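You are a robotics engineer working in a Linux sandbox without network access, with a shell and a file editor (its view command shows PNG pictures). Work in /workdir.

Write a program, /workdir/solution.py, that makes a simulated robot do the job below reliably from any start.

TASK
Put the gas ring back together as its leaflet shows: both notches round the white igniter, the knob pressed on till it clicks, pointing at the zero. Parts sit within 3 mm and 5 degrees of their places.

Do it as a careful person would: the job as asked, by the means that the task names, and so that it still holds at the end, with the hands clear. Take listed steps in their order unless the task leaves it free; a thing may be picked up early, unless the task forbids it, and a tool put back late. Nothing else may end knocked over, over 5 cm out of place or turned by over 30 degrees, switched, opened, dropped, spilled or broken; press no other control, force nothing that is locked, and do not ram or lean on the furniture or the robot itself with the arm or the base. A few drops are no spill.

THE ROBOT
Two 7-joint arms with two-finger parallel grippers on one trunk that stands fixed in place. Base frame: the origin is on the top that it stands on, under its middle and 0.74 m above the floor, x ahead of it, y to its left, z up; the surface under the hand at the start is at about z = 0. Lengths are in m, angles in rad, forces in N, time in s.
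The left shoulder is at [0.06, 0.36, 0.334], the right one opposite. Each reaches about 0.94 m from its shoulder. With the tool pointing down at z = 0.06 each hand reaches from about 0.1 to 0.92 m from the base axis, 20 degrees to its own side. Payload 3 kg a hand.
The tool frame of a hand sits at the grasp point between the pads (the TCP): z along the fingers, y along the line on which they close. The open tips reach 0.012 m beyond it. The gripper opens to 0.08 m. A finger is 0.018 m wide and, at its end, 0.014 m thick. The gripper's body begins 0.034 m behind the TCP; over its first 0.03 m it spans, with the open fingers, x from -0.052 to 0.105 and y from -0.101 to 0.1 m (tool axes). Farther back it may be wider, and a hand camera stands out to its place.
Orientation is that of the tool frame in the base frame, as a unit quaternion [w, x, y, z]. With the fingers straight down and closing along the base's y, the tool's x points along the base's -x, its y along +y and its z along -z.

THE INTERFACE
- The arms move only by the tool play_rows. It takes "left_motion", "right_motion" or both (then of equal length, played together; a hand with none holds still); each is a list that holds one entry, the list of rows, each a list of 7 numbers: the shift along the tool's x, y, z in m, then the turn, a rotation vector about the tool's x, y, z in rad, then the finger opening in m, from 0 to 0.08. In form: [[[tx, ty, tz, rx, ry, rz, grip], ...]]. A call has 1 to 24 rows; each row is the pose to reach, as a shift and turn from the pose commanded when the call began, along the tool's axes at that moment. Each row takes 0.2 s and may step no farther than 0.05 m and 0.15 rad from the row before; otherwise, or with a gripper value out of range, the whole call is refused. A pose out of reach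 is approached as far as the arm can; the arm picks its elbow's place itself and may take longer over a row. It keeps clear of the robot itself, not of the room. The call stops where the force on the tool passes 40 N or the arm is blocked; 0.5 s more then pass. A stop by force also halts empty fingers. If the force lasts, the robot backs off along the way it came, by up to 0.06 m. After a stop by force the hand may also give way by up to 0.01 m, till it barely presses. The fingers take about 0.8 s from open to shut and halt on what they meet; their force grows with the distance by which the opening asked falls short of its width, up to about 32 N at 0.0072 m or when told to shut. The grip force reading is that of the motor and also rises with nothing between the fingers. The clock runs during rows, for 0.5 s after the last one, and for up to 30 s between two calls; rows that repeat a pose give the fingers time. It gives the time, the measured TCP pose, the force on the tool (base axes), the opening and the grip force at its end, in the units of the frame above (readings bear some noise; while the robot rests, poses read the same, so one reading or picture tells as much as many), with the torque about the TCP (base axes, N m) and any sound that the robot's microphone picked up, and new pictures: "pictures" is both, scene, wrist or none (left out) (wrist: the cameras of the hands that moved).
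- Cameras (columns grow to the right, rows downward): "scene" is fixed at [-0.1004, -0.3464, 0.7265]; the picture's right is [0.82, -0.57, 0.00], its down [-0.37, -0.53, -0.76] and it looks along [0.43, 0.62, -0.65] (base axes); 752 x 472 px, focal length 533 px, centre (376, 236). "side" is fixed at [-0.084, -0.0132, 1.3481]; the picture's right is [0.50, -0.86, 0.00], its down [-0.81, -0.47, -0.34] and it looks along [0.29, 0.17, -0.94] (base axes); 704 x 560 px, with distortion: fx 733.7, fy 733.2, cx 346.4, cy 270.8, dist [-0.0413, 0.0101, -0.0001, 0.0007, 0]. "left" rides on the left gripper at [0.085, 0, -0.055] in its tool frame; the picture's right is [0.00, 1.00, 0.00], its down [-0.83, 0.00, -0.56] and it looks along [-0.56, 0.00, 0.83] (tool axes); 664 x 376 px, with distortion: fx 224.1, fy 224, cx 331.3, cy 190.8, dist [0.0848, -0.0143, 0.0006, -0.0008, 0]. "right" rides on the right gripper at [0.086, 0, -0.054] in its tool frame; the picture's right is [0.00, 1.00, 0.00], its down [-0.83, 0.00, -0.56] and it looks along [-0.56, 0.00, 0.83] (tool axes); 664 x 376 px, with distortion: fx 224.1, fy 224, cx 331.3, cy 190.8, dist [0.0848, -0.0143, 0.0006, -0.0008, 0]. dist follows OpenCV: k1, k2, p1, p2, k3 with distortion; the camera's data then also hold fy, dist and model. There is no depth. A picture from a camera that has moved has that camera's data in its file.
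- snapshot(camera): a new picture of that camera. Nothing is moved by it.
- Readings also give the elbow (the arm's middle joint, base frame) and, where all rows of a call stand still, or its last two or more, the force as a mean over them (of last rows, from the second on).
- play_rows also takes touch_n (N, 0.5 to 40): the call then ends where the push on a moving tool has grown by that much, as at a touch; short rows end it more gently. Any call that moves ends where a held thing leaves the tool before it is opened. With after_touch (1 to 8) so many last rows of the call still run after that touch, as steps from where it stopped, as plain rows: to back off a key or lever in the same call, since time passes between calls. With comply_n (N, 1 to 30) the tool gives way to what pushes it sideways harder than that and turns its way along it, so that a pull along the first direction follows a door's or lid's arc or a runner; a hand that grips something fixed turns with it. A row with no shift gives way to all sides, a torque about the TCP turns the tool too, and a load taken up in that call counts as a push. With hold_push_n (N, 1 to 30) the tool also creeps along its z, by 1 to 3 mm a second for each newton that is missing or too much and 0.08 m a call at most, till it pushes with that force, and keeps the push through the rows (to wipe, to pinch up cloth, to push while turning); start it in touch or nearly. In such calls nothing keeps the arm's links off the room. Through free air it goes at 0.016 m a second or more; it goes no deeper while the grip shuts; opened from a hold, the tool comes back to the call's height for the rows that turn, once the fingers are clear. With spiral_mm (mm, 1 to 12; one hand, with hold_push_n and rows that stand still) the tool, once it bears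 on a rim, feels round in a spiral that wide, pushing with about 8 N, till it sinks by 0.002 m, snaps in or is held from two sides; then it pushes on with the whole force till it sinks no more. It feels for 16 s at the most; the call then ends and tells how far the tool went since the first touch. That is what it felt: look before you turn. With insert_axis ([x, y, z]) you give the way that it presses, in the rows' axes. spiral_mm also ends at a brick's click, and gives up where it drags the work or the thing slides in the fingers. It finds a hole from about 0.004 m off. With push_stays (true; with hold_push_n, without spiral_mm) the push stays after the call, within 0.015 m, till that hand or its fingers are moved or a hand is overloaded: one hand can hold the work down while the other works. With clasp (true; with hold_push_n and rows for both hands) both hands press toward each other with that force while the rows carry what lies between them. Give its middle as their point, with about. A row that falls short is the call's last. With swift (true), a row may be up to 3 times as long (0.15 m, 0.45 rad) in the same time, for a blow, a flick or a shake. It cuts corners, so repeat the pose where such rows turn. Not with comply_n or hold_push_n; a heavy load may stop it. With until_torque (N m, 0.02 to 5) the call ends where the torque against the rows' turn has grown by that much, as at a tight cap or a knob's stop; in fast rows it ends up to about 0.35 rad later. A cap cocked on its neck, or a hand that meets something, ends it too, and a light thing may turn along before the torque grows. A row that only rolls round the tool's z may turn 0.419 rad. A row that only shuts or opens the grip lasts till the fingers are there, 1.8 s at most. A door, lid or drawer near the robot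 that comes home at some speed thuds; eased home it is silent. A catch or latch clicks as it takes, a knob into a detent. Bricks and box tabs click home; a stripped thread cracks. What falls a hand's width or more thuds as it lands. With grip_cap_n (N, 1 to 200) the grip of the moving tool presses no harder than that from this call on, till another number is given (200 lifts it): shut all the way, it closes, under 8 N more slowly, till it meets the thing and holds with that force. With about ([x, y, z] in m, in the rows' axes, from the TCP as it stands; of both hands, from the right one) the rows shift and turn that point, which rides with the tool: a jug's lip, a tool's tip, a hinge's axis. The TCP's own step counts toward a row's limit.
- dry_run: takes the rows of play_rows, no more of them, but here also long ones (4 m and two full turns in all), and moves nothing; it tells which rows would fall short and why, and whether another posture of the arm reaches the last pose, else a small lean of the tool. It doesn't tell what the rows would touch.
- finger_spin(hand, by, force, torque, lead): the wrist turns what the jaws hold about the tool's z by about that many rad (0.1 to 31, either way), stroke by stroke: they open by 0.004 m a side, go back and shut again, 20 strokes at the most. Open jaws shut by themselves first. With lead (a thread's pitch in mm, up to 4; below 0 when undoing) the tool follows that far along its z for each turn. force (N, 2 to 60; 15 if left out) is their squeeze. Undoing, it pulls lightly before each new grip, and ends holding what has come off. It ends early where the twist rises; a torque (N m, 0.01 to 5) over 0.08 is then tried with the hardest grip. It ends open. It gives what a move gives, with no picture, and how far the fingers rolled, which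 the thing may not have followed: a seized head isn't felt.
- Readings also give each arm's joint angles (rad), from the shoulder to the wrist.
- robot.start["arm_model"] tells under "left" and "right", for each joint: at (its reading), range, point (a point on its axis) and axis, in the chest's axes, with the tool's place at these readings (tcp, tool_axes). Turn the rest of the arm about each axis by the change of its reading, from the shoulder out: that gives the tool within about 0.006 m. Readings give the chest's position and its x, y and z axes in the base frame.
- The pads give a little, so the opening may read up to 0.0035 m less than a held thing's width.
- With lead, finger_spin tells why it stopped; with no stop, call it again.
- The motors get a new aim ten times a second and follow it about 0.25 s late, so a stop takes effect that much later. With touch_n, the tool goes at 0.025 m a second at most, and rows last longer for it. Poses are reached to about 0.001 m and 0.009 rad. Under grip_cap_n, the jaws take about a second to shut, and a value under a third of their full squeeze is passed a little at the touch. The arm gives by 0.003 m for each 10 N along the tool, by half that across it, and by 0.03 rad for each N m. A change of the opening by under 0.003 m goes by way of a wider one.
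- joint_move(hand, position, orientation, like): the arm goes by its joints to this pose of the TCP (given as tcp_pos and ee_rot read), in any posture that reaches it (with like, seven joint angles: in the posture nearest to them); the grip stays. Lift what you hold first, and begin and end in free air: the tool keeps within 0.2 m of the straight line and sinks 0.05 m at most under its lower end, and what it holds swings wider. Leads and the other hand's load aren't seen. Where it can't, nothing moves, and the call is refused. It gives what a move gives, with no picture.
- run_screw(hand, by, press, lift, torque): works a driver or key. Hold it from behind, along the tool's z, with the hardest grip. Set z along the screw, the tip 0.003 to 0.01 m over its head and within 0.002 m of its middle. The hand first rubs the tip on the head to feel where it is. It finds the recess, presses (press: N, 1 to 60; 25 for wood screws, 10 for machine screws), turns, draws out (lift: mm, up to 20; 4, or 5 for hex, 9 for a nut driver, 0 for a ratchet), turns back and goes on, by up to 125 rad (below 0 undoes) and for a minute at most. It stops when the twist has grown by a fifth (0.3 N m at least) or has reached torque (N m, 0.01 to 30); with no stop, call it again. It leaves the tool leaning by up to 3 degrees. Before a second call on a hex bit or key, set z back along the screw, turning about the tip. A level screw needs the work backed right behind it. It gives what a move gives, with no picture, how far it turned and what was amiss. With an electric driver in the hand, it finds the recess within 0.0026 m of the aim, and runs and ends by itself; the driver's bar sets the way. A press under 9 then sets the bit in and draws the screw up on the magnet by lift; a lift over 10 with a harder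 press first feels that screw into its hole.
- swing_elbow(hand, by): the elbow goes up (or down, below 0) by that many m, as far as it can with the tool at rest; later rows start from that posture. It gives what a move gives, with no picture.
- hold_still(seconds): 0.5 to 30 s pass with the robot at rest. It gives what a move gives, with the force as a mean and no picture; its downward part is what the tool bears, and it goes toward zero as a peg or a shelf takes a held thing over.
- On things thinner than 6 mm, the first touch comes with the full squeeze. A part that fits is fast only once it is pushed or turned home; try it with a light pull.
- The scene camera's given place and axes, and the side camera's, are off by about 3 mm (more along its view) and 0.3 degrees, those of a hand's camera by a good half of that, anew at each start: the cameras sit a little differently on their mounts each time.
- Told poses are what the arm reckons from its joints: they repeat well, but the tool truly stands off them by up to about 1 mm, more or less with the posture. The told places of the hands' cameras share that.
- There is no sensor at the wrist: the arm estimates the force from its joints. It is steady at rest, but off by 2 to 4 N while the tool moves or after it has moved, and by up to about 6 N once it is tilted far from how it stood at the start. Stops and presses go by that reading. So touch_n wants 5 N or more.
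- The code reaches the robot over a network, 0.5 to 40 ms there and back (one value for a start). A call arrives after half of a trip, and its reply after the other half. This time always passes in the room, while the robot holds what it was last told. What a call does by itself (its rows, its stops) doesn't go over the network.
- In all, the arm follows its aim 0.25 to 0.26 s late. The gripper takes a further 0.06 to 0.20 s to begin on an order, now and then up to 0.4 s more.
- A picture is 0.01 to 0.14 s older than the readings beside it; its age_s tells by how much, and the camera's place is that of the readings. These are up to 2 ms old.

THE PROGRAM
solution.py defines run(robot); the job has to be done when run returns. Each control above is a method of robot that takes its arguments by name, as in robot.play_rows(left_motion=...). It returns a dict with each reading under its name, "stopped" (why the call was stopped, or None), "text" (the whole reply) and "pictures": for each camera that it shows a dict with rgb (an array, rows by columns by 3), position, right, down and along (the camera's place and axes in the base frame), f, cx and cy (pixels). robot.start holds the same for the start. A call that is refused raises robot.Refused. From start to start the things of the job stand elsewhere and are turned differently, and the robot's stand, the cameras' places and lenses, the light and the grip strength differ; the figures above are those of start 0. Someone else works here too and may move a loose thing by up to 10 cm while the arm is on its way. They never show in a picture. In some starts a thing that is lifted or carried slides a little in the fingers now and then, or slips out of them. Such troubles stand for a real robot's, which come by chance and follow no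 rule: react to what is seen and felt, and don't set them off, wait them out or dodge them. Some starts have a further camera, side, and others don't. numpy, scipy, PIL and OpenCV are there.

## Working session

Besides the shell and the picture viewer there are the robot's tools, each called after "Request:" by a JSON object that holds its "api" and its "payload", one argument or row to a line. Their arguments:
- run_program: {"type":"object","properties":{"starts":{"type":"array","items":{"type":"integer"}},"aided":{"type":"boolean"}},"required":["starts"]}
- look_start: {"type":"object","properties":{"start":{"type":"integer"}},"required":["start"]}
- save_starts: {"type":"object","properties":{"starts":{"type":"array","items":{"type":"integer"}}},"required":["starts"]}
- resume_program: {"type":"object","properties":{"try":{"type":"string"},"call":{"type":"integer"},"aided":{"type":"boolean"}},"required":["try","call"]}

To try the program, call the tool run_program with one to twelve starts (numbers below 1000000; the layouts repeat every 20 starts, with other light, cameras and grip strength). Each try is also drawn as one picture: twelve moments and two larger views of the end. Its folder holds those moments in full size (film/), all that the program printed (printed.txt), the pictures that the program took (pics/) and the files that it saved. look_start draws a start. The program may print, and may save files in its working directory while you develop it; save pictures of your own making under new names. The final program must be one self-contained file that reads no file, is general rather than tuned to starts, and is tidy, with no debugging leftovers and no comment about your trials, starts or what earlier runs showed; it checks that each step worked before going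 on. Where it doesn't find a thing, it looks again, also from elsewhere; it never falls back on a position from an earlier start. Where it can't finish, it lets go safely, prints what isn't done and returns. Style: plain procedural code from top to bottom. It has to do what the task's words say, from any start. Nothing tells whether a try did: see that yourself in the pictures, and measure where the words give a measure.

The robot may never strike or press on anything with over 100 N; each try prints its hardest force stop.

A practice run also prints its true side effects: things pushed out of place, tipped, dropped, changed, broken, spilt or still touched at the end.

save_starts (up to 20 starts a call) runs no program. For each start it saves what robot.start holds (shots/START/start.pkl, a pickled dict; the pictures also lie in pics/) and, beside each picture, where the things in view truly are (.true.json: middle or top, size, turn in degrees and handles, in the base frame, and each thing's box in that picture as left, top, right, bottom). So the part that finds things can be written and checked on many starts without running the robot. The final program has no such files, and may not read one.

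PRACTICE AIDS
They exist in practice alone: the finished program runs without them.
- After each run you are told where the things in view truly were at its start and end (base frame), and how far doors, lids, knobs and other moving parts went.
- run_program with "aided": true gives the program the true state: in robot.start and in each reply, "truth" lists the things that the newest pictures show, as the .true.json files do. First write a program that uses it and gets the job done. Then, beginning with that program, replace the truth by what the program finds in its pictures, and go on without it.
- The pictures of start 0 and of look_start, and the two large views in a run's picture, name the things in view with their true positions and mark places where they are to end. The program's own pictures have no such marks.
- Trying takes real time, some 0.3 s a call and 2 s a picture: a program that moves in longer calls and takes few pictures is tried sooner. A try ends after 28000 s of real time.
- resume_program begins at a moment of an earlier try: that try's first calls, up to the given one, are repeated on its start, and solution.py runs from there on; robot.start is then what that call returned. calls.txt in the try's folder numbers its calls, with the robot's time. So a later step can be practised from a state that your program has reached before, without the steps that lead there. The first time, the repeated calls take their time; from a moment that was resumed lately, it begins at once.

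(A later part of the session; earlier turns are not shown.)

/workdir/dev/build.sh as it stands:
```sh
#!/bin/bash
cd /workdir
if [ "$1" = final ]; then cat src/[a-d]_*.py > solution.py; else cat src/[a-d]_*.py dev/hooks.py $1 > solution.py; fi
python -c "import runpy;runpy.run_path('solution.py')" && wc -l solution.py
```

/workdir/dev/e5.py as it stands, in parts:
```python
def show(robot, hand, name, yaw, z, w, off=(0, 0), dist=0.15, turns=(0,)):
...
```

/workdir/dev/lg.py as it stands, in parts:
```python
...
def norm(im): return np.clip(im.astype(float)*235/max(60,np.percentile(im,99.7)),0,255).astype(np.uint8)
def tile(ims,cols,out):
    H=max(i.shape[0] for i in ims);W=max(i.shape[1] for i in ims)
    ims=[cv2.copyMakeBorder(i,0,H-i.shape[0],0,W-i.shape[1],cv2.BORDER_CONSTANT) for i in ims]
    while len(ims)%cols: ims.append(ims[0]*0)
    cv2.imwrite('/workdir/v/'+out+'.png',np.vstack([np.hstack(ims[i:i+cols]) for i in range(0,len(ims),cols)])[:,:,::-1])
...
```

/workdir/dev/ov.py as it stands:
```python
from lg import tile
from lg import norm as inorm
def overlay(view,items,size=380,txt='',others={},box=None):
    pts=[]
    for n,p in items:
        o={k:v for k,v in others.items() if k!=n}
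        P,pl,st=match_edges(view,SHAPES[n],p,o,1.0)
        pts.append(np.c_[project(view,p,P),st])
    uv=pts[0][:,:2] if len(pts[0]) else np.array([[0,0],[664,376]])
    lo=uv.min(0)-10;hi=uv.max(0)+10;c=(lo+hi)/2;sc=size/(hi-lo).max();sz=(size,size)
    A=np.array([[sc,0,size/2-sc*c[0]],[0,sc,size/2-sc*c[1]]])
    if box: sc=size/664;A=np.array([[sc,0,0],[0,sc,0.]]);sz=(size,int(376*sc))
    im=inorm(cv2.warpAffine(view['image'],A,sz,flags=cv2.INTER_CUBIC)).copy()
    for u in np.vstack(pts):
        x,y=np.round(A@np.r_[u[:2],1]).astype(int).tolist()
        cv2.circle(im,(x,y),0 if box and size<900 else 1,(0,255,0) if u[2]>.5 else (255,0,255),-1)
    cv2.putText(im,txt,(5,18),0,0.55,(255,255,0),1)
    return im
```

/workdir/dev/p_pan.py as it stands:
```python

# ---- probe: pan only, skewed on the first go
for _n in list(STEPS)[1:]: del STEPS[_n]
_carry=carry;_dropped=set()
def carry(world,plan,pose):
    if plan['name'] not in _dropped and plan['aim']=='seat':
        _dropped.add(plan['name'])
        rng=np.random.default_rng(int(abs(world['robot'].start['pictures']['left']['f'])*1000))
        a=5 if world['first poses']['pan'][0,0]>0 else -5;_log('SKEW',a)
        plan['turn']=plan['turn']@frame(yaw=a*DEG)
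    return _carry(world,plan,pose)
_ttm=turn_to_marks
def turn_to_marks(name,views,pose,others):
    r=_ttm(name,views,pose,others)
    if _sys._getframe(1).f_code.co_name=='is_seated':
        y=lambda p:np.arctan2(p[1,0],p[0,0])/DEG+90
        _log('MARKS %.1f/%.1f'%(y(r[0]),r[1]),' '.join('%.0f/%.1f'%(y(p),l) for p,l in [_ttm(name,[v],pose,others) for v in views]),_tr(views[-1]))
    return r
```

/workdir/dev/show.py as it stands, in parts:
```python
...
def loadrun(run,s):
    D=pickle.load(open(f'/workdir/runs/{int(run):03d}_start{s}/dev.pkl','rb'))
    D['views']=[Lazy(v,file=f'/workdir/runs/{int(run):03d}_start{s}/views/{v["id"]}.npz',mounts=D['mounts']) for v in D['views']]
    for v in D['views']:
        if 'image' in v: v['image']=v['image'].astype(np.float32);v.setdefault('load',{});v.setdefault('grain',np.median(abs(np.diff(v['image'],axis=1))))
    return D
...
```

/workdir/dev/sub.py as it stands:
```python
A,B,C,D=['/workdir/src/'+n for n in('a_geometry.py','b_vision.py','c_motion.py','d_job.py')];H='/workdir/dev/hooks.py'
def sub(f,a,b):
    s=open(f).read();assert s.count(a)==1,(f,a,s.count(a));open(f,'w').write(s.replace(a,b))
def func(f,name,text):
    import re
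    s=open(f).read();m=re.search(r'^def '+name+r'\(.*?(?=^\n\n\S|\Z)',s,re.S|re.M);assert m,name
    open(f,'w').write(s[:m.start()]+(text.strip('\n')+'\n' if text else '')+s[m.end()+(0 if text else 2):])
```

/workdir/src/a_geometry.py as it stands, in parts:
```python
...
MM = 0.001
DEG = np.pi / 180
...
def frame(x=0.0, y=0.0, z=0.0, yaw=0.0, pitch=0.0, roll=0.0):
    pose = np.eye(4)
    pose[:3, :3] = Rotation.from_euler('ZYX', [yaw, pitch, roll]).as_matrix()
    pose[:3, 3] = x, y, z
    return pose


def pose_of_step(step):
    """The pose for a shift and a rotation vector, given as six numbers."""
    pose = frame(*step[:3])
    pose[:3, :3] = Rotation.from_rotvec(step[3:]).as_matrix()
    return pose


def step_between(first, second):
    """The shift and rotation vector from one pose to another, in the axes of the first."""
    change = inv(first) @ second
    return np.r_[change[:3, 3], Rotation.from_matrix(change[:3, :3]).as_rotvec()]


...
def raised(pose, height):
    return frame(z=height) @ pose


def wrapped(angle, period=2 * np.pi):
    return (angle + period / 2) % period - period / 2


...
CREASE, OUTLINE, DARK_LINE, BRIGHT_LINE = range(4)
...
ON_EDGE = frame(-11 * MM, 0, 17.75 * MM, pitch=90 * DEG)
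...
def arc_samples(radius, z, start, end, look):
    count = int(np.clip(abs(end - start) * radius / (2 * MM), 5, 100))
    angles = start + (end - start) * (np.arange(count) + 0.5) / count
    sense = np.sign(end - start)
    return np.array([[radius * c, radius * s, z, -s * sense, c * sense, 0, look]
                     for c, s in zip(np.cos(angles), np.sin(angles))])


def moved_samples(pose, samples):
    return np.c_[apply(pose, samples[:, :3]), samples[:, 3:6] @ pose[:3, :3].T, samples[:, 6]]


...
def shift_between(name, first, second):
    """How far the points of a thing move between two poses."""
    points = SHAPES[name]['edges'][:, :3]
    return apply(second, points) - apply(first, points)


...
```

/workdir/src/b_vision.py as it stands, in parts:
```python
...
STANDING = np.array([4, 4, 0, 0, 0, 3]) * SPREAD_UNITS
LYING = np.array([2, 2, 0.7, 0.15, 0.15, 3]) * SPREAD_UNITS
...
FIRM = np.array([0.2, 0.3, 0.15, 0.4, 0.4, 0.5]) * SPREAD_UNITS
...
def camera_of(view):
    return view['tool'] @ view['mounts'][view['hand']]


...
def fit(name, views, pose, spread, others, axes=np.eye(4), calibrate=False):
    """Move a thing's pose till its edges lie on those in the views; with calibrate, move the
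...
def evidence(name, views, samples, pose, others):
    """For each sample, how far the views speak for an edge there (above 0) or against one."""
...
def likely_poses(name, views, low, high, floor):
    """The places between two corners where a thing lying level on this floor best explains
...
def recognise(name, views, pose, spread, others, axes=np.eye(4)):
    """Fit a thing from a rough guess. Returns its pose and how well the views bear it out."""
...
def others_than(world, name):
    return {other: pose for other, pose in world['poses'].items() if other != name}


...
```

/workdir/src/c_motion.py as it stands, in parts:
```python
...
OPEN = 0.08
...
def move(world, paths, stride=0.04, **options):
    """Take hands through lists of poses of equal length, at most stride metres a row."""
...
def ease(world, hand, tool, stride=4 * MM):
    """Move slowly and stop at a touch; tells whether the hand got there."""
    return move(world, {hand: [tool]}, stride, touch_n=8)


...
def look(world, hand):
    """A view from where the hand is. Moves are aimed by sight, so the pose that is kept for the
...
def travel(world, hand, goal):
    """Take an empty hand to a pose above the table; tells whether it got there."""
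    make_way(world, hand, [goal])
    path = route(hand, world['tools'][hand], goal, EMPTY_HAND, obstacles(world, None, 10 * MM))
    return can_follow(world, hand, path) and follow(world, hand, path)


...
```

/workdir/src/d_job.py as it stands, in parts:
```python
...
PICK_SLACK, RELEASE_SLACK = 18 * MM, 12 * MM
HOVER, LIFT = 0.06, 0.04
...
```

Request:
{"api": "run_program", "payload": {
  "starts": [1,5,7,13],
  "aided": true
}}

```text
start 1: the program ran to its end; ended at 353 s after 187 calls; force stops 0; side effects: none; picture: runs/027_start1/film.png
truly, at the start (base frame, m): drip pan middle [0.272, -0.242, 0.007], turned 162.0 degrees; burner crown middle [0.365, 0.112, 0.011], turned -5.0 degrees; burner cap middle [0.585, 0.252, 0.007], turned 110.0 degrees; pan support middle [0.215, 0.161, 0.025], turned 92.0 degrees; coffee pot star middle [0.436, -0.215, 0.006], turned 130.0 degrees; knob collar middle [0.199, -0.365, 0.004], turned -8.0 degrees; gas knob middle [0.405, -0.341, 0.011], turned -109.0 degrees; gas ring leaflet middle [0.622, -0.036, 0.133], turned -90.0 degrees; tall peg middle [0.414, -0.487, 0.062], turned 90.0 degrees; short peg middle [0.414, -0.443, 0.041], turned 90.0 degrees; tall peg middle [0.37, -0.443, 0.062], turned 90.0 degrees; short peg middle [0.37, -0.487, 0.041], turned 90.0 degrees; short peg middle [0.326, -0.443, 0.041], turned 90.0 degrees; short peg middle [0.326, -0.487, 0.041], turned 90.0 degrees; tall peg middle [0.282, -0.443, 0.062], turned 90.0 degrees; tall peg middle [0.282, -0.487, 0.062], turned 90.0 degrees
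truly, at the end (base frame, m): drip pan middle [0.362, -0.039, 0.065], turned -90.0 degrees; burner crown middle [0.365, 0.112, 0.011], turned -5.0 degrees; burner cap middle [0.585, 0.252, 0.007], turned 110.0 degrees; pan support middle [0.215, 0.161, 0.025], turned 92.0 degrees; coffee pot star middle [0.436, -0.215, 0.006], turned 130.0 degrees; knob collar middle [0.199, -0.365, 0.004], turned -8.0 degrees; gas knob middle [0.405, -0.341, 0.011], turned -109.0 degrees; tall peg middle [0.414, -0.487, 0.062], turned 90.0 degrees; tall peg middle [0.37, -0.443, 0.062], turned 90.0 degrees; short peg middle [0.414, -0.443, 0.041], turned 90.0 degrees; short peg middle [0.37, -0.487, 0.041], turned 90.0 degrees; short peg middle [0.326, -0.443, 0.041], turned 90.0 degrees; tall peg middle [0.282, -0.443, 0.062], turned 90.0 degrees; short peg middle [0.326, -0.487, 0.041], turned 90.0 degrees; tall peg middle [0.282, -0.487, 0.062], turned 90.0 degrees; roof knob middle [0.426, 0.41, 0.009], turned 90.0 degrees
The gas ring is back together.

start 5: the program ran to its end; ended at 956 s after 405 calls; force stops 0; side effects: none; picture: runs/027_start5/film.png
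truly, at the start (base frame, m): drip pan middle [0.241, 0.08, 0.007], turned -118.0 degrees; burner crown middle [0.43, 0.507, 0.011], turned -5.0 degrees; burner cap middle [0.358, 0.591, 0.007], turned -161.0 degrees; pan support middle [0.198, 0.597, 0.025], turned -177.0 degrees; coffee pot star middle [0.422, 0.154, 0.006], turned 126.0 degrees; knob collar middle [0.56, 0.049, 0.004], turned 10.0 degrees; gas knob middle [0.396, 0.037, 0.011], turned -115.0 degrees; tall peg middle [0.414, -0.087, 0.062], turned 90.0 degrees; tall peg middle [0.37, -0.043, 0.062], turned 90.0 degrees; short peg middle [0.414, -0.043, 0.041], turned 90.0 degrees; short peg middle [0.37, -0.087, 0.041], turned 90.0 degrees; short peg middle [0.326, -0.043, 0.041], turned 90.0 degrees; gas ring middle [0.346, 0.36, 0.042], turned -90.0 degrees; tall peg middle [0.282, -0.043, 0.062], turned 90.0 degrees; short peg middle [0.326, -0.087, 0.041], turned 90.0 degrees; tall peg middle [0.282, -0.087, 0.062], turned 90.0 degrees
truly, at the end (base frame, m): drip pan middle [0.362, 0.359, 0.065], turned -89.0 degrees; burner crown middle [0.43, 0.507, 0.011], turned -5.0 degrees; burner cap middle [0.358, 0.591, 0.007], turned -161.0 degrees; pan support middle [0.198, 0.597, 0.025], turned -177.0 degrees; coffee pot star middle [0.422, 0.154, 0.006], turned 126.0 degrees; knob collar middle [0.56, 0.049, 0.004], turned 10.0 degrees; gas knob middle [0.396, 0.037, 0.011], turned -115.0 degrees; gas ring leaflet middle [0.633, 0.375, 0.133], turned -92.0 degrees; gas ring middle [0.346, 0.36, 0.042], turned -90.0 degrees; saucer rack leaflet middle [0.63, -0.3, 0.133], turned -90.0 degrees; peg rail middle [0.401, -0.3, 0.009], turned 90.0 degrees; peg rail middle [0.463, -0.3, 0.009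], turned 90.0 degrees; drip slab middle [0.281, -0.3, 0.013], turned -90.0 degrees; tall peg middle [0.414, -0.087, 0.062], turned 90.0 degrees
The gas ring is back together.

start 7: the program ran to its end; ended at 942 s after 399 calls; force stops 0; side effects: none; picture: runs/027_start7/film.png
truly, at the start (base frame, m): drip pan middle [0.251, -0.18, 0.007], turned -6.0 degrees; burner crown middle [0.364, 0.241, 0.011], turned -32.0 degrees; burner cap middle [0.48, 0.307, 0.007], turned 91.0 degrees; pan support middle [0.217, 0.266, 0.025], turned -98.0 degrees; coffee pot star middle [0.413, -0.178, 0.006], turned 123.0 degrees; knob collar middle [0.383, -0.3, 0.004], turned -58.0 degrees; gas knob middle [0.482, -0.406, 0.011], turned 166.0 degrees; gas ring leaflet middle [0.63, -0.03, 0.133], turned -89.0 degrees; tall peg middle [0.414, -0.437, 0.062], turned 90.0 degrees; short peg middle [0.414, -0.393, 0.041], turned 90.0 degrees; tall peg middle [0.37, -0.393, 0.062], turned 90.0 degrees; gas ring middle [0.346, 0.01, 0.042], turned -90.0 degrees; short peg middle [0.37, -0.437, 0.041], turned 90.0 degrees; short peg middle [0.326, -0.393, 0.041], turned 90.0 degrees; short peg middle [0.326, -0.437, 0.041], turned 90.0 degrees; tall peg middle [0.282, -0.393, 0.062], turned 90.0 degrees
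truly, at the end (base frame, m): drip pan middle [0.362, 0.009, 0.065], turned -84.0 degrees; burner crown middle [0.364, 0.241, 0.011], turned -32.0 degrees; burner cap middle [0.48, 0.307, 0.007], turned 91.0 degrees; pan support middle [0.217, 0.266, 0.025], turned -98.0 degrees; coffee pot star middle [0.413, -0.178, 0.006], turned 123.0 degrees; knob collar middle [0.383, -0.3, 0.004], turned -58.0 degrees; gas knob middle [0.482, -0.406, 0.011], turned 166.0 degrees; tall peg middle [0.414, -0.437, 0.062], turned 90.0 degrees; tall peg middle [0.37, -0.393, 0.062], turned 90.0 degrees; short peg middle [0.414, -0.393, 0.041], turned 90.0 degrees; short peg middle [0.37, -0.437, 0.041], turned 90.0 degrees; short peg middle [0.326, -0.437, 0.041], turned 90.0 degrees; tall peg middle [0.282, -0.437, 0.062], turned 90.0 degrees; short peg middle [0.326, -0.393, 0.041], turned 90.0 degrees; tall peg middle [0.282, -0.393, 0.062], turned 90.0 degrees; toy pail middle [0.436, 0.4, 0.017], turned 120.0 degrees
Not fitted: pan

start 13: the program ran to its end; ended at 1027 s after 460 calls; force stops 0; side effects: none; picture: runs/027_start13/film.png
truly, at the start (base frame, m): drip pan middle [0.064, -0.149, 0.007], turned -59.0 degrees; burner crown middle [0.388, 0.223, 0.011], turned -5.0 degrees; burner cap middle [0.404, 0.31, 0.007], turned -80.0 degrees; pan support middle [0.23, 0.26, 0.025], turned -8.0 degrees; coffee pot star middle [0.262, -0.213, 0.006], turned -94.0 degrees; knob collar middle [0.334, -0.319, 0.004], turned -159.0 degrees; gas knob middle [0.399, -0.256, 0.011], turned 114.0 degrees; gas ring leaflet middle [0.561, -0.045, 0.133], turned -87.0 degrees; short peg middle [0.364, -0.393, 0.041], turned 90.0 degrees;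 tall peg middle [0.32, -0.393, 0.062], turned 90.0 degrees; tall peg middle [0.364, -0.437, 0.062], turned 90.0 degrees; short peg middle [0.32, -0.437, 0.041], turned 90.0 degrees; short peg middle [0.276, -0.393, 0.041], turned 90.0 degrees; tall peg middle [0.232, -0.393, 0.062], turned 90.0 degrees; short peg middle [0.276, -0.437, 0.041], turned 90.0 degrees; tall peg middle [0.232, -0.437, 0.062], turned 90.0 degrees
truly, at the end (base frame, m): drip pan middle [0.312, 0.01, 0.065], turned -90.0 degrees; burner crown middle [0.388, 0.223, 0.011], turned -5.0 degrees; burner cap middle [0.404, 0.31, 0.007], turned -80.0 degrees; pan support middle [0.23, 0.26, 0.025], turned -8.0 degrees; coffee pot star middle [0.262, -0.213, 0.006], turned -94.0 degrees; knob collar middle [0.334, -0.319, 0.004], turned -159.0 degrees; gas knob middle [0.399, -0.256, 0.011], turned 114.0 degrees; tall peg middle [0.364, -0.437, 0.062], turned 90.0 degrees; tall peg middle [0.32, -0.393, 0.062], turned 90.0 degrees; short peg middle [0.364, -0.393, 0.041], turned 90.0 degrees; short peg middle [0.32, -0.437, 0.041], turned 90.0 degrees; toy pail middle [0.386, 0.4, 0.017], turned 120.0 degrees; roof knob middle [0.376, 0.46, 0.009], turned 90.0 degrees; short peg middle [0.276, -0.437, 0.041], turned 90.0 degrees; short peg middle [0.276, -0.393, 0.041], turned 90.0 degrees; roof knob middle [0.376, 0.515, 0.009], turned 90.0 degrees
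The gas ring is back together.
```

```bash
cd /workdir && for s in 7 13; do d=runs/027_start$s; echo == $d; grep -E "SKEW|MARKS|LETGO|SEARCH|LOWER|sightings|PLAN|PICK" $d/log.txt | cut -c1-170 | head -34; done
```

```text
== runs/027_start7
   88 PLAN pan left call 51 pitch 0 r0.536 tw10 yaw-110 -> r0.430 tw-108 yaw165 cost 0.8 (361.3 10.4 58.0|-90.0 0.0 0.0) w2 J-0.1,-0.5,-0.1,2.6,-0.1,1.1,-0.7 seat
  110 PICK pan [0.83 -0.12 0.31|-0.07 -0.62 3.89] 0.0022 37.9
  110 SKEW 5
  128 LOWER pan True T([0.362, 0.009] y-84.0 t0 z0.058)
  162 MARKS 4.9/4.6 4/4.0 4/4.5 5/1.8 7/2.6 6/4.8 T([0.362, 0.009] y-84.0 t0 z0.058)
  162 LETGO pan False (0.8 0.2 -0.6|5.0 -0.4 -0.4)
  177 MARKS 4.8/4.7 5/2.9 7/2.2 5/6.7 T([0.362, 0.009] y-84.0 t0 z0.058)
  177 LETGO pan False (0.7 0.2 -0.6|4.8 -0.4 -0.3)
  195   f183 sightings pan v39 q0.74 (361.2 9.5 57.4|-82.6 -0.2 0.2) T([0.362, 0.009] y-84.0 t0 z0.058) 
  247   f274 sightings pan v42 q0.76 (361.4 9.4 57.2|-84.7 -0.7 -0.3) T([0.362, 0.009] y-84.0 t0 z0.058) 
  247 SEARCH pan (361.4 9.4 57.2|-84.7 -0.7 -0.3) T([0.362, 0.009] y-84.0 t0 z0.058)
  247 PLAN pan left call 132 pitch 0 r0.486 tw18 yaw-70 -> r0.491 tw13 yaw-75 cost 1.5 (361.3 10.3 58.0|-90.0 -0.1 0.1) w2 J0.4,0.0,0.4,2.5,-0.1,0.6,-2.2 seat
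  264 PICK pan None 0.0207 0.1
  279   f376 sightings pan v46 q0.75 (361.4 9.3 57.3|-83.6 -0.4 0.1) T([0.362, 0.009] y-84.0 t0 z0.058) 
  313   f449 sightings pan v49 q0.78 (361.5 9.4 57.3|-84.6 -0.5 -0.3) T([0.362, 0.009] y-84.0 t0 z0.058) 
  313 SEARCH pan (361.5 9.4 57.3|-84.6 -0.5 -0.3) T([0.362, 0.009] y-84.0 t0 z0.058)
  313 PLAN pan left call 158 pitch 0 r0.486 tw18 yaw-70 -> r0.491 tw13 yaw-75 cost 1.5 (361.3 10.3 58.0|-90.0 -0.1 0.1) w2 J0.5,0.0,0.4,2.5,-0.1,0.6,-2.2 seat
  333 PICK pan None 0.0207 0.0
  348   f560 sightings pan v53 q0.77 (361.3 9.4 57.4|-84.3 -0.2 0.0) T([0.362, 0.009] y-84.0 t0 z0.058) pan:0.36
  384   f642 sightings pan v56 q0.78 (361.5 9.4 57.2|-84.0 -0.5 -0.4) T([0.362, 0.009] y-84.0 t0 z0.058) 
  384 SEARCH pan (361.5 9.4 57.2|-84.0 -0.5 -0.4) T([0.362, 0.009] y-84.0 t0 z0.058)
  384 PLAN pan left call 184 pitch 0 r0.486 tw18 yaw-69 -> r0.491 tw13 yaw-75 cost 1.5 (361.3 10.3 58.0|-90.0 -0.1 0.1) w2 J0.5,0.0,0.3,2.5,-0.1,0.6,-2.2 seat
  405 PICK pan None 0.0204 0.1
  419   f735 sightings pan v60 q0.77 (361.4 9.5 57.4|-83.8 -0.4 0.1) T([0.362, 0.009] y-84.0 t0 z0.058) pan:0.39
  449   f835 sightings pan v63 q0.76 (361.4 9.4 57.2|-83.8 -0.7 -0.3) T([0.362, 0.009] y-84.0 t0 z0.058) 
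  449 SEARCH pan (361.4 9.4 57.2|-83.8 -0.7 -0.3) T([0.362, 0.009] y-84.0 t0 z0.058)
  449 PLAN pan left call 210 pitch 0 r0.485 tw18 yaw-69 -> r0.491 tw13 yaw-75 cost 1.5 (361.3 10.3 58.0|-90.0 -0.1 0.1) w2 J0.5,0.0,0.3,2.5,-0.1,0.6,-2.2 seat
  470 PICK pan None 0.0204 0.1
  484   f928 sightings pan v67 q0.75 (361.3 9.4 57.6|-84.1 -0.2 0.0) T([0.362, 0.009] y-84.0 t0 z0.058) 
  516   f1037 sightings pan v70 q0.79 (361.3 9.4 57.3|-83.4 -0.5 -0.3) T([0.362, 0.009] y-84.0 t0 z0.058) pan:0.39
  516 SEARCH pan (361.3 9.4 57.3|-83.4 -0.5 -0.3) T([0.362, 0.009] y-84.0 t0 z0.058)
  516 PLAN pan left call 236 pitch 0 r0.485 tw19 yaw-68 -> r0.491 tw13 yaw-75 cost 1.5 (361.3 10.3 58.0|-90.0 -0.1 0.1) w2 J0.6,0.0,0.3,2.5,-0.1,0.6,-2.2 seat
  543 PICK pan None 0.0207 0.1
  557   f1130 sightings pan v74 q0.75 (361.3 9.4 57.5|-84.2 -0.2 0.2) T([0.362, 0.009] y-84.0 t0 z0.058) 
== runs/027_start13
   92 PLAN pan left call 51 pitch 0 r0.514 tw38 yaw-90 -> r0.489 tw-24 yaw-120 cost 0.8 (311.9 8.8 58.0|-90.0 0.0 0.0) w2 J0.2,-0.6,-0.4,2.6,-0.2,1.1,-0.6 seat
  115 PICK pan [-0.43 -0.07 -0.03|0.06 -0.03 0.12] 0.003 22.3
  115 SKEW 5
  133 LOWER pan True T([0.312, 0.011] y-85.0 t0 z0.058)
  150 MARKS 5.0/3.5 6/4.0 3/2.8 13/1.6 7/1.3 4/5.4 T([0.312, 0.011] y-85.0 t0 z0.058)
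  150 LETGO pan False (-0.7 0.4 -0.3|5.0 -0.2 -0.1)
  164 MARKS 5.5/3.2 5/1.9 3/5.0 6/1.9 T([0.312, 0.011] y-85.0 t0 z0.058)
  164 LETGO pan False (-0.7 0.4 -0.5|5.4 -0.1 -0.2)
  196   f174 sightings pan v39 q0.78 (311.9 9.0 57.4|-84.6 0.4 -0.2) T([0.312, 0.011] y-85.0 t0 z0.058) pan:0.32 pan:0.32
  248   f265 sightings pan v42 q0.83 (312.3 9.9 57.8|-85.0 -0.3 -0.3) T([0.312, 0.011] y-85.0 t0 z0.058) 
  248 SEARCH pan (312.3 9.9 57.8|-85.0 -0.3 -0.3) T([0.312, 0.011] y-85.0 t0 z0.058)
  248 PLAN pan left call 131 pitch 0 r0.466 tw8 yaw-85 -> r0.470 tw3 yaw-90 cost 1.5 (312.0 9.3 58.5|-89.9 -0.0 0.1) w2 J0.5,-0.1,0.4,2.6,0.2,0.7,0.5 seat
  268 PICK pan None 0.0203 0.1
  282   f360 sightings pan v47 q0.82 (312.3 10.0 57.9|-84.8 -0.0 -0.1) T([0.312, 0.011] y-85.0 t0 z0.058) 
  314   f460 sightings pan v50 q0.83 (312.4 9.8 57.9|-85.3 -0.2 -0.3) T([0.312, 0.011] y-85.0 t0 z0.058) 
  314 SEARCH pan (312.4 9.8 57.9|-85.3 -0.2 -0.3) T([0.312, 0.011] y-85.0 t0 z0.058)
  314 PLAN pan left call 159 pitch 0 r0.466 tw7 yaw-85 -> r0.470 tw3 yaw-90 cost 1.5 (312.0 9.3 58.5|-89.9 -0.0 0.1) w2 J0.5,-0.1,0.4,2.6,0.2,0.7,0.5 seat
  342 PICK pan None 0.0207 0.1
  356   f555 sightings pan v55 q0.82 (312.3 9.9 57.7|-85.1 -0.1 -0.1) T([0.312, 0.011] y-85.0 t0 z0.058) pan:0.30
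  386   f655 sightings pan v58 q0.83 (312.4 9.9 57.8|-85.2 -0.3 -0.3) T([0.312, 0.011] y-85.0 t0 z0.058) 
  386 SEARCH pan (312.4 9.9 57.8|-85.2 -0.3 -0.3) T([0.312, 0.011] y-85.0 t0 z0.058)
  386 PLAN pan left call 187 pitch 0 r0.466 tw7 yaw-85 -> r0.470 tw3 yaw-90 cost 1.5 (312.0 9.3 58.5|-89.9 -0.0 0.1) w2 J0.5,-0.1,0.4,2.6,0.2,0.7,0.5 seat
  417 PICK pan None 0.0203 0.0
  430   f752 sightings pan v64 q0.83 (312.3 9.8 58.0|-84.4 -0.1 -0.1) T([0.312, 0.011] y-85.0 t0 z0.058) 
  463   f843 sightings pan v67 q0.84 (312.3 9.9 57.9|-84.6 -0.2 -0.3) T([0.312, 0.011] y-85.0 t0 z0.058) pan:0.32
  463 SEARCH pan (312.3 9.9 57.9|-84.6 -0.2 -0.3) T([0.312, 0.011] y-85.0 t0 z0.058)
  463 PLAN pan left call 217 pitch 0 r0.466 tw8 yaw-85 -> r0.470 tw3 yaw-90 cost 1.5 (312.0 9.3 58.5|-89.9 -0.0 0.1) w2 J0.5,-0.1,0.4,2.6,0.2,0.7,0.5 seat
  494 PICK pan None 0.0204 0.0
  508   f940 sightings pan v73 q0.82 (312.4 9.9 57.9|-85.0 -0.0 -0.1) T([0.312, 0.011] y-85.0 t0 z0.058) 
  541   f1022 sightings pan v76 q0.84 (312.4 9.9 57.9|-85.3 -0.3 -0.3) T([0.312, 0.011] y-85.0 t0 z0.058) 
  541 SEARCH pan (312.4 9.9 57.9|-85.3 -0.3 -0.3) T([0.312, 0.011] y-85.0 t0 z0.058)
  541 PLAN pan left call 247 pitch 0 r0.466 tw7 yaw-85 -> r0.470 tw3 yaw-90 cost 1.5 (312.0 9.3 58.5|-89.9 -0.0 0.1) w2 J0.5,-0.1,0.4,2.6,0.2,0.7,0.5 seat
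  566 PICK pan None 0.0201 0.1
  580   f1128 sightings pan v82 q0.83 (312.2 9.7 57.6|-84.2 -0.2 -0.1) T([0.312, 0.011] y-85.0 t0 z0.058) 
```

```bash
cd /workdir && for s in 7 13 5; do d=runs/027_start$s; echo == $d; grep -E "close_in|PICK|CALL|DRY" $d/log.txt | cut -c1-190 | sed -n 5,16p; done
```

```text
== runs/027_start7
  107   f14 close_in pan v22/1 q0.63 [-0.17 -1.18 -0.63|0.02 0.13 0.42] (250.2 -179.8 -0.6|-7.2 0.1 0.0) T([0.251, -0.18] y-6.0 t0 z0.0)
  107   f15 close_in pan v22/3 q0.69 [0.18 1.03 0.19|0.04 0.02 -0.14] (250.5 -178.8 0.2|-6.3 0.0 0.0) T([0.251, -0.18] y-6.0 t0 z0.0)
  110 PICK pan [0.83 -0.12 0.31|-0.07 -0.62 3.89] 0.0022 37.9
  263   f275 close_in pan v45/1 q0.81 [0.10 0.15 0.16|-0.01 0.06 0.01] (361.6 9.4 57.4|-84.7 -0.6 -0.3) T([0.362, 0.009] y-84.0 t0 z0.058)
  263   f276 close_in pan v45/1 q0.80 [-0.03 0.03 0.13|-0.05 -0.03 -0.17] (361.6 9.3 57.4|170.2 -0.1 0.7) T([0.362, 0.009] y-84.0 t0 z0.058)
  264 PICK pan None 0.0207 0.1
  332   f450 close_in pan v52/1 q0.81 [-0.37 0.28 0.43|-0.01 0.03 0.05] (361.7 9.8 57.7|-84.6 -0.5 -0.3) T([0.362, 0.009] y-84.0 t0 z0.058)
  332   f451 close_in pan v52/1 q0.79 [-0.00 -0.01 0.43|-0.03 -0.02 -0.00] (361.7 9.8 57.7|169.4 -0.2 0.5) T([0.362, 0.009] y-84.0 t0 z0.058)
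  333 PICK pan None 0.0207 0.0
  404   f643 close_in pan v59/1 q0.80 [0.04 0.17 0.21|0.00 0.04 0.01] (361.6 9.4 57.5|-84.0 -0.5 -0.4) T([0.362, 0.009] y-84.0 t0 z0.058)
  404   f644 close_in pan v59/1 q0.80 [0.01 -0.01 0.21|-0.04 -0.01 -0.23] (361.6 9.4 57.5|175.8 -0.3 0.6) T([0.362, 0.009] y-84.0 t0 z0.058)
  405 PICK pan None 0.0204 0.1
== runs/027_start13
  112   f14 close_in pan v22/1 q0.75 [-0.02 0.46 0.22|0.07 -0.02 0.18] (65.1 -150.1 0.2|-59.2 -0.0 0.1) T([0.064, -0.149] y-59.0 t0 z0.0)
  112   f15 close_in pan v22/3 q0.75 [0.15 -0.28 0.05|-0.04 0.02 0.52] (64.9 -150.4 0.1|-59.7 0.0 -0.0) T([0.064, -0.149] y-59.0 t0 z0.0)
  115 PICK pan [-0.43 -0.07 -0.03|0.06 -0.03 0.12] 0.003 22.3
  264   f266 close_in pan v45/1 q0.84 [0.65 0.41 0.14|0.01 0.03 -0.47] (312.8 9.3 57.9|-85.4 -0.3 -0.3) T([0.312, 0.011] y-85.0 t0 z0.058)
  264   f267 close_in pan v45/1 q0.84 [0.00 0.01 0.12|0.02 0.01 -0.33] (312.8 9.3 57.9|-83.8 -0.3 -0.3) T([0.312, 0.011] y-85.0 t0 z0.058)
  266   f268 close_in pan v46/1 q0.79 [0.03 0.08 -0.00|0.07 0.13 0.01] (312.9 9.3 57.8|-83.4 -0.2 -0.3) T([0.312, 0.011] y-85.0 t0 z0.058)
  266   f269 close_in pan v46/2 q0.81 [0.05 0.01 0.04|-0.13 0.06 0.09] (312.8 9.3 57.8|178.7 -0.2 0.2) T([0.312, 0.011] y-85.0 t0 z0.058)
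  268 PICK pan None 0.0203 0.1
  337   f461 close_in pan v53/1 q0.87 [0.03 0.42 -0.08|-0.02 0.01 -0.49] (312.8 9.8 57.8|-85.7 -0.2 -0.3) T([0.312, 0.011] y-85.0 t0 z0.058)
  337   f462 close_in pan v53/1 q0.87 [0.01 0.00 -0.08|-0.01 0.01 -0.32] (312.8 9.8 57.8|-84.1 -0.2 -0.3) T([0.312, 0.011] y-85.0 t0 z0.058)
  340   f463 close_in pan v54/1 q0.80 [0.62 -0.05 -0.22|0.05 0.09 0.35] (312.8 9.2 57.7|-83.4 -0.1 -0.2) T([0.312, 0.011] y-85.0 t0 z0.058)
  340   f464 close_in pan v54/2 q0.81 [-0.01 -0.55 -0.12|0.03 0.03 0.06] (312.9 9.8 57.8|178.7 -0.2 0.2) T([0.312, 0.011] y-85.0 t0 z0.058)
== runs/027_start5
  124   f14 close_in pan v22/1 q0.66 [0.12 -0.24 0.05|-0.05 -0.02 0.31] (241.9 78.6 0.1|-118.0 -0.0 -0.0) T([0.241, 0.08] y-118.0 t0 z0.0)
  124   f15 close_in pan v22/3 q0.66 [-0.10 0.27 -0.07|-0.01 0.07 -0.36] (242.1 78.6 -0.1|-118.3 0.1 -0.0) T([0.241, 0.08] y-118.0 t0 z0.0)
  128 PICK pan [-0.10 -0.65 -0.13|-0.12 0.26 -1.88] 0.0025 40.6
  144 CALL 82 play_rows left [-0.8, -0.8, 0.7] 0.0025 stopped in row 10 (left hand): the force on the tool changed by as much as was asked; the commanded pose now lies on the row's line, as 
  297   f273 close_in pan v48/1 q0.58 [-1.17 0.84 1.73|-0.06 -0.05 1.11] (363.2 361.2 58.6|-91.4 -0.2 2.1) T([0.361, 0.361] y-94.0 t0 z0.058)
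  297   f274 close_in pan v48/1 q0.53 [0.12 0.33 0.10|-0.04 -0.00 0.07] (363.4 360.9 57.0|-134.3 1.3 1.6) T([0.361, 0.361] y-94.0 t0 z0.058)
  298 PICK pan None 0.0207 0.1
  377   f448 close_in pan v55/1 q0.54 [-0.54 1.02 0.57|-0.03 0.01 0.07] (363.4 360.5 57.0|-93.1 -0.2 2.4) T([0.361, 0.361] y-94.0 t0 z0.058)
  377   f449 close_in pan v55/1 q0.53 [-0.00 -0.03 0.53|-0.04 0.02 0.00] (363.4 360.5 57.0|-93.1 -0.1 2.4) T([0.361, 0.361] y-94.0 t0 z0.058)
  379   f450 close_in pan v56/1 q0.51 [-0.24 -0.05 1.32|-0.03 -0.04 0.24] (363.4 360.8 57.8|-92.9 -0.2 2.4) T([0.361, 0.361] y-94.0 t0 z0.058)
  379   f451 close_in pan v56/2 q0.52 [-0.05 0.05 1.29|-0.03 -0.01 0.06] (363.5 360.8 57.7|-130.8 1.3 2.0) T([0.361, 0.361] y-94.0 t0 z0.058)
  381 PICK pan None 0.0203 0.0
```

```bash
cd /workdir && cat > dev/k4.py <<'E'
import sys;args=sys.argv[1:]
exec(open('/workdir/dev/show.py').read().split("if __name__")[0])
yaw=lambda p:np.arctan2(p[1,0],p[0,0])/DEG
rows=[]
for d in sorted(glob.glob('/workdir/runs/0*_start*/dev.pkl')):
    r,s=d.split('/')[-2].split('_start')
    if int(r)<20: continue
    try: D=loadrun(r,s)
    except Exception: continue
    F=D['fits']
    for i,(who,n,ids,p0,p,q,o) in enumerate(F[:-1]):
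        if who=='close_in' and n in('pan','crown','knob') and len(ids)==1 and F[i+1][0]=='close_in' and F[i+1][2][-1]==ids[0]:
            V=[D['views'][k] for k in F[i+1][2]];t=[v['truth'][0] for v in V if v.get('truth')]
            if not t or q<.35: continue
            t=t[-1]
            if norm(p[:2,3]-t['centre'][:2])>.005 or t['tilt']>5: continue
            a,l=turn_to_marks(n,V,p,o)
            rows.append((n,r,s,len(V),p[2,3]>.02,l,wrapped(yaw(a)-t['yaw'],360),wrapped(yaw(p0)-t['yaw'],360)))
for n in('pan','crown','knob'):
    R=[x for x in rows if x[0]==n]
    good=[x[5] for x in R if abs(x[6])<6];print(n,len(R),'good leads',np.round(np.percentile(good,[0,1,5,10,50]),2))
    print(' bad',[(x[1],x[2],x[3],'up' if x[4] else '',round(x[5],2)) for x in R if abs(x[6])>=6 and x[5]>.25])
    print(' guess wrong',[(x[1],x[2],x[3],round(x[5],2),round(x[6]),round(x[7])) for x in R if abs(x[7])>=8])
E
python dev/k4.py 2>&1 | sed 's/np.float64//g' | cut -c1-1500
```

```text
pan 186 good leads [0.24 0.5  0.8  1.13 5.73]
 bad [('027', '13', 2, 'up', (0.4)), ('027', '13', 2, 'up', (0.4)), ('027', '13', 3, 'up', (0.5)), ('027', '13', 3, 'up', (0.46)), ('027', '13', 3, 'up', (0.94)), ('027', '13', 2, 'up', (0.43)), ('027', '13', 3, 'up', (0.58)), ('027', '13', 2, 'up', (0.32)), ('027', '13', 2, 'up', (0.31)), ('027', '13', 2, 'up', (0.76)), ('027', '13', 2, 'up', (0.26)), ('027', '13', 3, 'up', (0.27)), ('027', '5', 1, 'up', (1.53)), ('027', '5', 2, 'up', (0.32)), ('027', '5', 3, 'up', (0.47)), ('027', '5', 3, 'up', (0.66)), ('027', '5', 2, 'up', (0.41)), ('027', '5', 1, 'up', (1.02)), ('027', '5', 1, 'up', (0.92)), ('027', '7', 1, 'up', (0.48)), ('027', '7', 1, 'up', (0.63)), ('027', '7', 1, 'up', (0.61)), ('027', '7', 1, 'up', (0.42)), ('027', '7', 1, 'up', (0.38)), ('027',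 '7', 1, 'up', (0.44)), ('027', '7', 1, 'up', (1.21)), ('027', '7', 1, 'up', (0.51)), ('027', '7', 1, 'up', (0.72)), ('027', '7', 1, 'up', (0.73)), ('027', '7', 1, 'up', (0.58))]
 guess wrong []
crown 117 good leads [0.05 0.17 1.19 1.86 3.01]
 bad []
 guess wrong []
knob 141 good leads [13.11 15.77 17.13 17.44 19.21]
 bad []
 guess wrong []
```

```bash
cd /workdir && python - <<'E'
exec(open('dev/sub.py').read())
func(D,'close_in','''
def close_in(world, plan):
    """Bring the open fingers round a part in stages, looking at each. Returns the part's pose,
    or None if it isn't where it was thought to be or the hand met something.
    """
    name, hand, grasp = plan['name'], plan['hand'], plan['grasp']
    planned = guess = world['poses'][name]
    others = others_than(world, name)
    # On top of other things, their edges are easily taken for a notch.
    clear_lead = 2 if planned[2, 3] > 0.02 else 0.3
    world['openings'][hand] = min(OPEN, plan['width'] + PICK_SLACK)
    views = []
    if travel(world, hand, raised(planned @ grasp, HOVER)):
        for height in (0.028, 0.0, None):
            views.append(look(world, hand))
            pose, quality = fit(name, views[-1:], guess, LYING, others)
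            turned, lead = turn_to_marks(name, views, pose, others)
            change = step_between(guess, turned if lead > clear_lead else pose)
            guess = guess @ pose_of_step(change * [1, 1, 0, 0, 0, 1])
            pose, _ = fit(name, views, guess, LYING, others)
            if quality < 0.35 or abs(shift_between(name, planned, pose)).max() > 0.012:
                break
            if height is None:
                return pose
            ease(world, hand, raised(pose @ grasp, height))
            if world['tools'][hand][2, 3] > (pose @ grasp)[2, 3] + height + 2.5 * MM:
                break
        move(world, {hand: [views[0]['tool']]}, stride=0.012)
    world['mishaps'].append((hand, planned @ grasp))
    return None
''')
E
dev/build.sh dev/p_pan.py; cat dev/show.py; python dev/show.py 25 20 140 v165 v166 v167 v162 v163 v164
```

```text
1853 solution.py
# show.py run start size fit[:box] ...
import sys,glob,pickle
sys.path.insert(0,'/workdir/dev')
exec(''.join(open(f).read() for f in sorted(glob.glob('/workdir/src/[a-d]_*.py')))+open('/workdir/dev/ov.py').read())
class Lazy(dict):
    def __missing__(v,k):
        if k not in('image','valid'): raise KeyError(k)
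        z=np.load(v['file']);v['image']=z['image'].astype(np.float32);v['valid']=z['valid'];return v[k]
def loadrun(run,s):
    D=pickle.load(open(f'/workdir/runs/{int(run):03d}_start{s}/dev.pkl','rb'))
    D['views']=[Lazy(v,file=f'/workdir/runs/{int(run):03d}_start{s}/views/{v["id"]}.npz',mounts=D['mounts']) for v in D['views']]
    for v in D['views']:
        if 'image' in v: v['image']=v['image'].astype(np.float32);v.setdefault('load',{});v.setdefault('grain',np.median(abs(np.diff(v['image'],axis=1))))
    return D
if __name__=='__main__':
    D=loadrun(sys.argv[1],sys.argv[2]);size=int(sys.argv[3]);ims=[]
    for a in sys.argv[4:]:
        if a[0]=='v':
            im=inorm(cv2.resize(D['views'][int(a[1:])]['image'],None,fx=size/664,fy=size/664,interpolation=cv2.INTER_CUBIC)).copy();cv2.putText(im,a,(5,18),0,0.55,(255,255,0),1);ims.append(im);continue
        who,n,ids,p0,p,q,o=D['fits'][int(a.rstrip('b'))]
        ims.append(overlay(D['views'][ids[0 if who=='detect' else -1]],[(n,p)],size,f'{a} {who} {q:.2f}',o,a.endswith('b')))
    tile(ims,min(len(ims),2000//size),'a')
```

View /workdir/v/a.png

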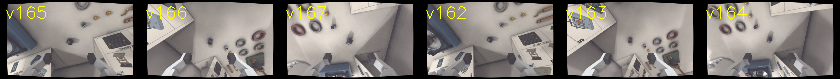

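```bash
cd /workdir && cat > /tmp/u.py <<'E'
exec(open('/workdir/dev/show.py').read().split("if __name")[0])
D=loadrun(25,20);V=[D['views'][i] for i in(165,166,167)]
yaw=lambda p:np.arctan2(p[1,0],p[0,0])/DEG
spot=np.array([.5,.557]);ims=[]
for g in likely_poses('knob on edge',V,spot-.06,spot+.06,0): print('guess',g[:2,3],yaw(g))
for y in range(0,360,45):
    p,q=recognise('knob on edge',V,frame(.5,.557,0,y*DEG),STANDING,{});p,q=recognise('knob on edge',V,p,STANDING,{})
    p2,q2=recognise('knob',V,p@ON_EDGE,FIRM,{})
    print(y,np.round(p[:2,3],4),round(yaw(p)),round(q,2),round(q2,2),turn_to_marks('knob',V,p2,{})[1])
    if y==315: ims=[overlay(v,[('knob on edge',p)],330,'',{},b) for b in(False,True) for v in V]
tile(ims,3,'a')
E
python /tmp/u.py
```

```text
guess [0.498 0.559] -43.969239116260766
guess [0.506 0.561] 41.582994853123594
guess [0.494 0.551] 41.582994853123594
guess [0.508 0.573] 149.6987814712449
0 [0.4964 0.558 ] -1 0.47 0.22 0.05539558036095893
45 [0.499  0.5583] 47 0.51 0.23 0.0977441142032609
90 [0.4986 0.5558] 93 0.43 0.22 2.9657379229455714
135 [0.4996 0.5578] 135 0.86 0.36 1.1917159572790887
180 [0.4978 0.5628] 179 0.47 0.2 0.2436854000479336
225 [0.4989 0.5578] -134 0.52 0.26 2.1016160470247427
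270 [0.4992 0.561 ] -92 0.41 0.21 0.6816644230860333
315 [0.4998 0.5575] -45 0.87 0.4 0.34362468816147584
```

View /workdir/v/a.png

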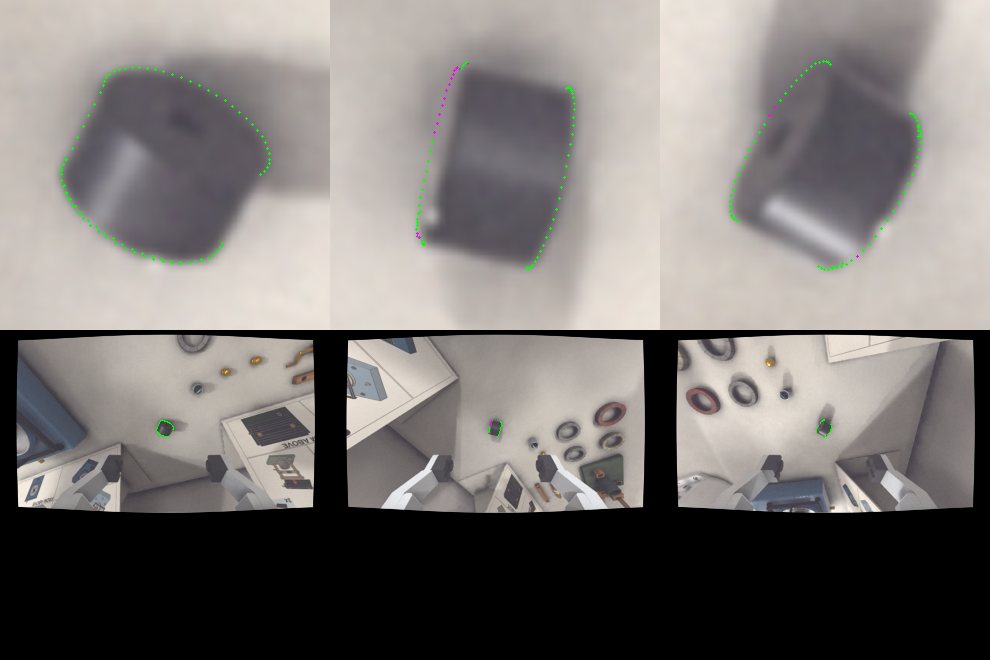

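```bash
cd /workdir && cat > /tmp/u.py <<'E'
exec(open('/workdir/dev/show.py').read().split("if __name")[0])
yaw=lambda p:np.arctan2(p[1,0],p[0,0])/DEG
for d in sorted(glob.glob('/workdir/runs/0*_start*/dev.pkl')):
    r,s=d.split('/')[-2].split('_start')
    if int(r)<16: continue
    try: D=loadrun(r,s)
    except Exception: continue
    seen=set()
    for who,n,ids,p0,p,q,o in D['fits']:
        if who!='sightings' or 'knob' not in n or tuple(ids) in seen: continue
        seen.add(tuple(ids))
        V=[D['views'][i] for i in ids];t=[v['truth'][0] for v in V if v.get('truth')]
        if not t or abs(t[0]['tilt']-90)>5 or t[0]['centre'][2]>.02: continue
        c=np.array(t[0]['centre'][:2])
        if np.mean([norm(camera_of(v)[:2,3]-c) for v in V])>.22: continue
        F=[recognise('knob on edge',V,frame(*c,0,y*DEG),STANDING,{}) for y in range(0,180,12)]
        p,q=max(F,key=lambda f:f[1]);out=[]
        for a in(0,np.pi):
            pp,q=recognise('knob on edge',V,p@frame(yaw=a),STANDING,{})
            p2,q2=recognise('knob',V,pp@ON_EDGE,FIRM,{})
            e=[evidence('knob on edge',V,moved_samples(ON_EDGE,arc_samples(rr*MM,.4*MM,0,2*np.pi,CREASE)),pp,{}).mean() for rr in(3.3,4,7)]
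            out.append('q%.2f k%.2f bore %s'%(q,q2,' '.join('%.2f'%x for x in e)))
        print(r,s,ids[0],' | '.join(out))
E
timeout 550 python /tmp/u.py | head -40
```

```text
023 26 175 q0.93 k0.91 bore 0.27 0.27 0.23 | q0.88 k0.37 bore 0.04 0.03 -0.00
023 26 178 q0.93 k0.91 bore 0.28 0.27 0.21 | q0.89 k0.39 bore 0.04 0.01 -0.00
023 26 200 q0.76 k0.78 bore 0.11 0.12 0.11 | q0.73 k0.32 bore 0.03 0.03 0.04
023 26 203 q0.73 k0.75 bore 0.07 0.09 0.10 | q0.72 k0.33 bore 0.04 0.05 0.02
024 50 165 q0.58 k0.24 bore 0.22 0.19 0.14 | q0.59 k0.64 bore 0.09 0.08 0.04
024 50 168 q0.53 k0.24 bore 0.16 0.13 0.11 | q0.54 k0.57 bore 0.00 0.00 0.00
025 20 148 q0.95 k0.95 bore 0.05 0.05 0.04 | q0.93 k0.42 bore 0.16 0.14 0.05
025 20 151 q0.85 k0.87 bore 0.22 0.22 0.19 | q0.81 k0.34 bore 0.07 0.03 -0.02
025 20 162 q0.87 k0.37 bore 0.17 0.17 0.16 | q0.89 k0.41 bore 0.17 0.18 0.05
025 20 165 q0.86 k0.36 bore 0.16 0.17 0.16 | q0.88 k0.40 bore 0.19 0.20 0.04
025 20 171 q0.85 k0.35 bore 0.00 0.00 0.00 | q0.85 k0.42 bore 0.18 0.18 -0.00
025 20 174 q0.95 k0.47 bore 0.12 0.11 0.05 | q0.95 k0.96 bore 0.00 0.00 0.00
025 20 177 q0.92 k0.38 bore 0.18 0.19 0.18 | q0.88 k0.40 bore 0.20 0.19 0.05
025 20 183 q0.88 k0.34 bore 0.00 0.00 0.00 | q0.90 k0.45 bore 0.25 0.23 0.00
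025 20 321 q0.90 k0.36 bore 0.17 0.17 0.16 | q0.87 k0.40 bore 0.16 0.16 0.03
025 20 327 q0.86 k0.35 bore 0.13 0.14 0.13 | q0.87 k0.43 bore 0.16 0.15 0.01
025 20 336 q0.79 k0.34 bore 0.00 0.00 0.00 | q0.83 k0.42 bore 0.14 0.13 0.01
025 20 348 q0.88 k0.35 bore 0.00 0.00 0.00 | q0.91 k0.45 bore 0.19 0.20 0.02
025 26 159 q0.69 k0.33 bore 0.10 0.12 0.12 | q0.70 k0.32 bore 0.16 0.15 0.11
025 26 162 q0.80 k0.74 bore 0.00 0.00 0.00 | q0.81 k0.40 bore 0.22 0.20 0.14
025 26 187 q0.70 k0.31 bore 0.06 0.07 0.04 | q0.74 k0.78 bore 0.07 0.06 -0.00
025 26 190 q0.65 k0.29 bore 0.11 0.06 0.03 | q0.65 k0.66 bore 0.13 0.11 0.02
025 49 142 q0.77 k0.78 bore 0.21 0.22 0.11 | q0.71 k0.30 bore 0.01 0.03 0.05
025 49 145 q0.75 k0.76 bore 0.26 0.24 0.06 | q0.71 k0.30 bore 0.04 0.04 0.03
```

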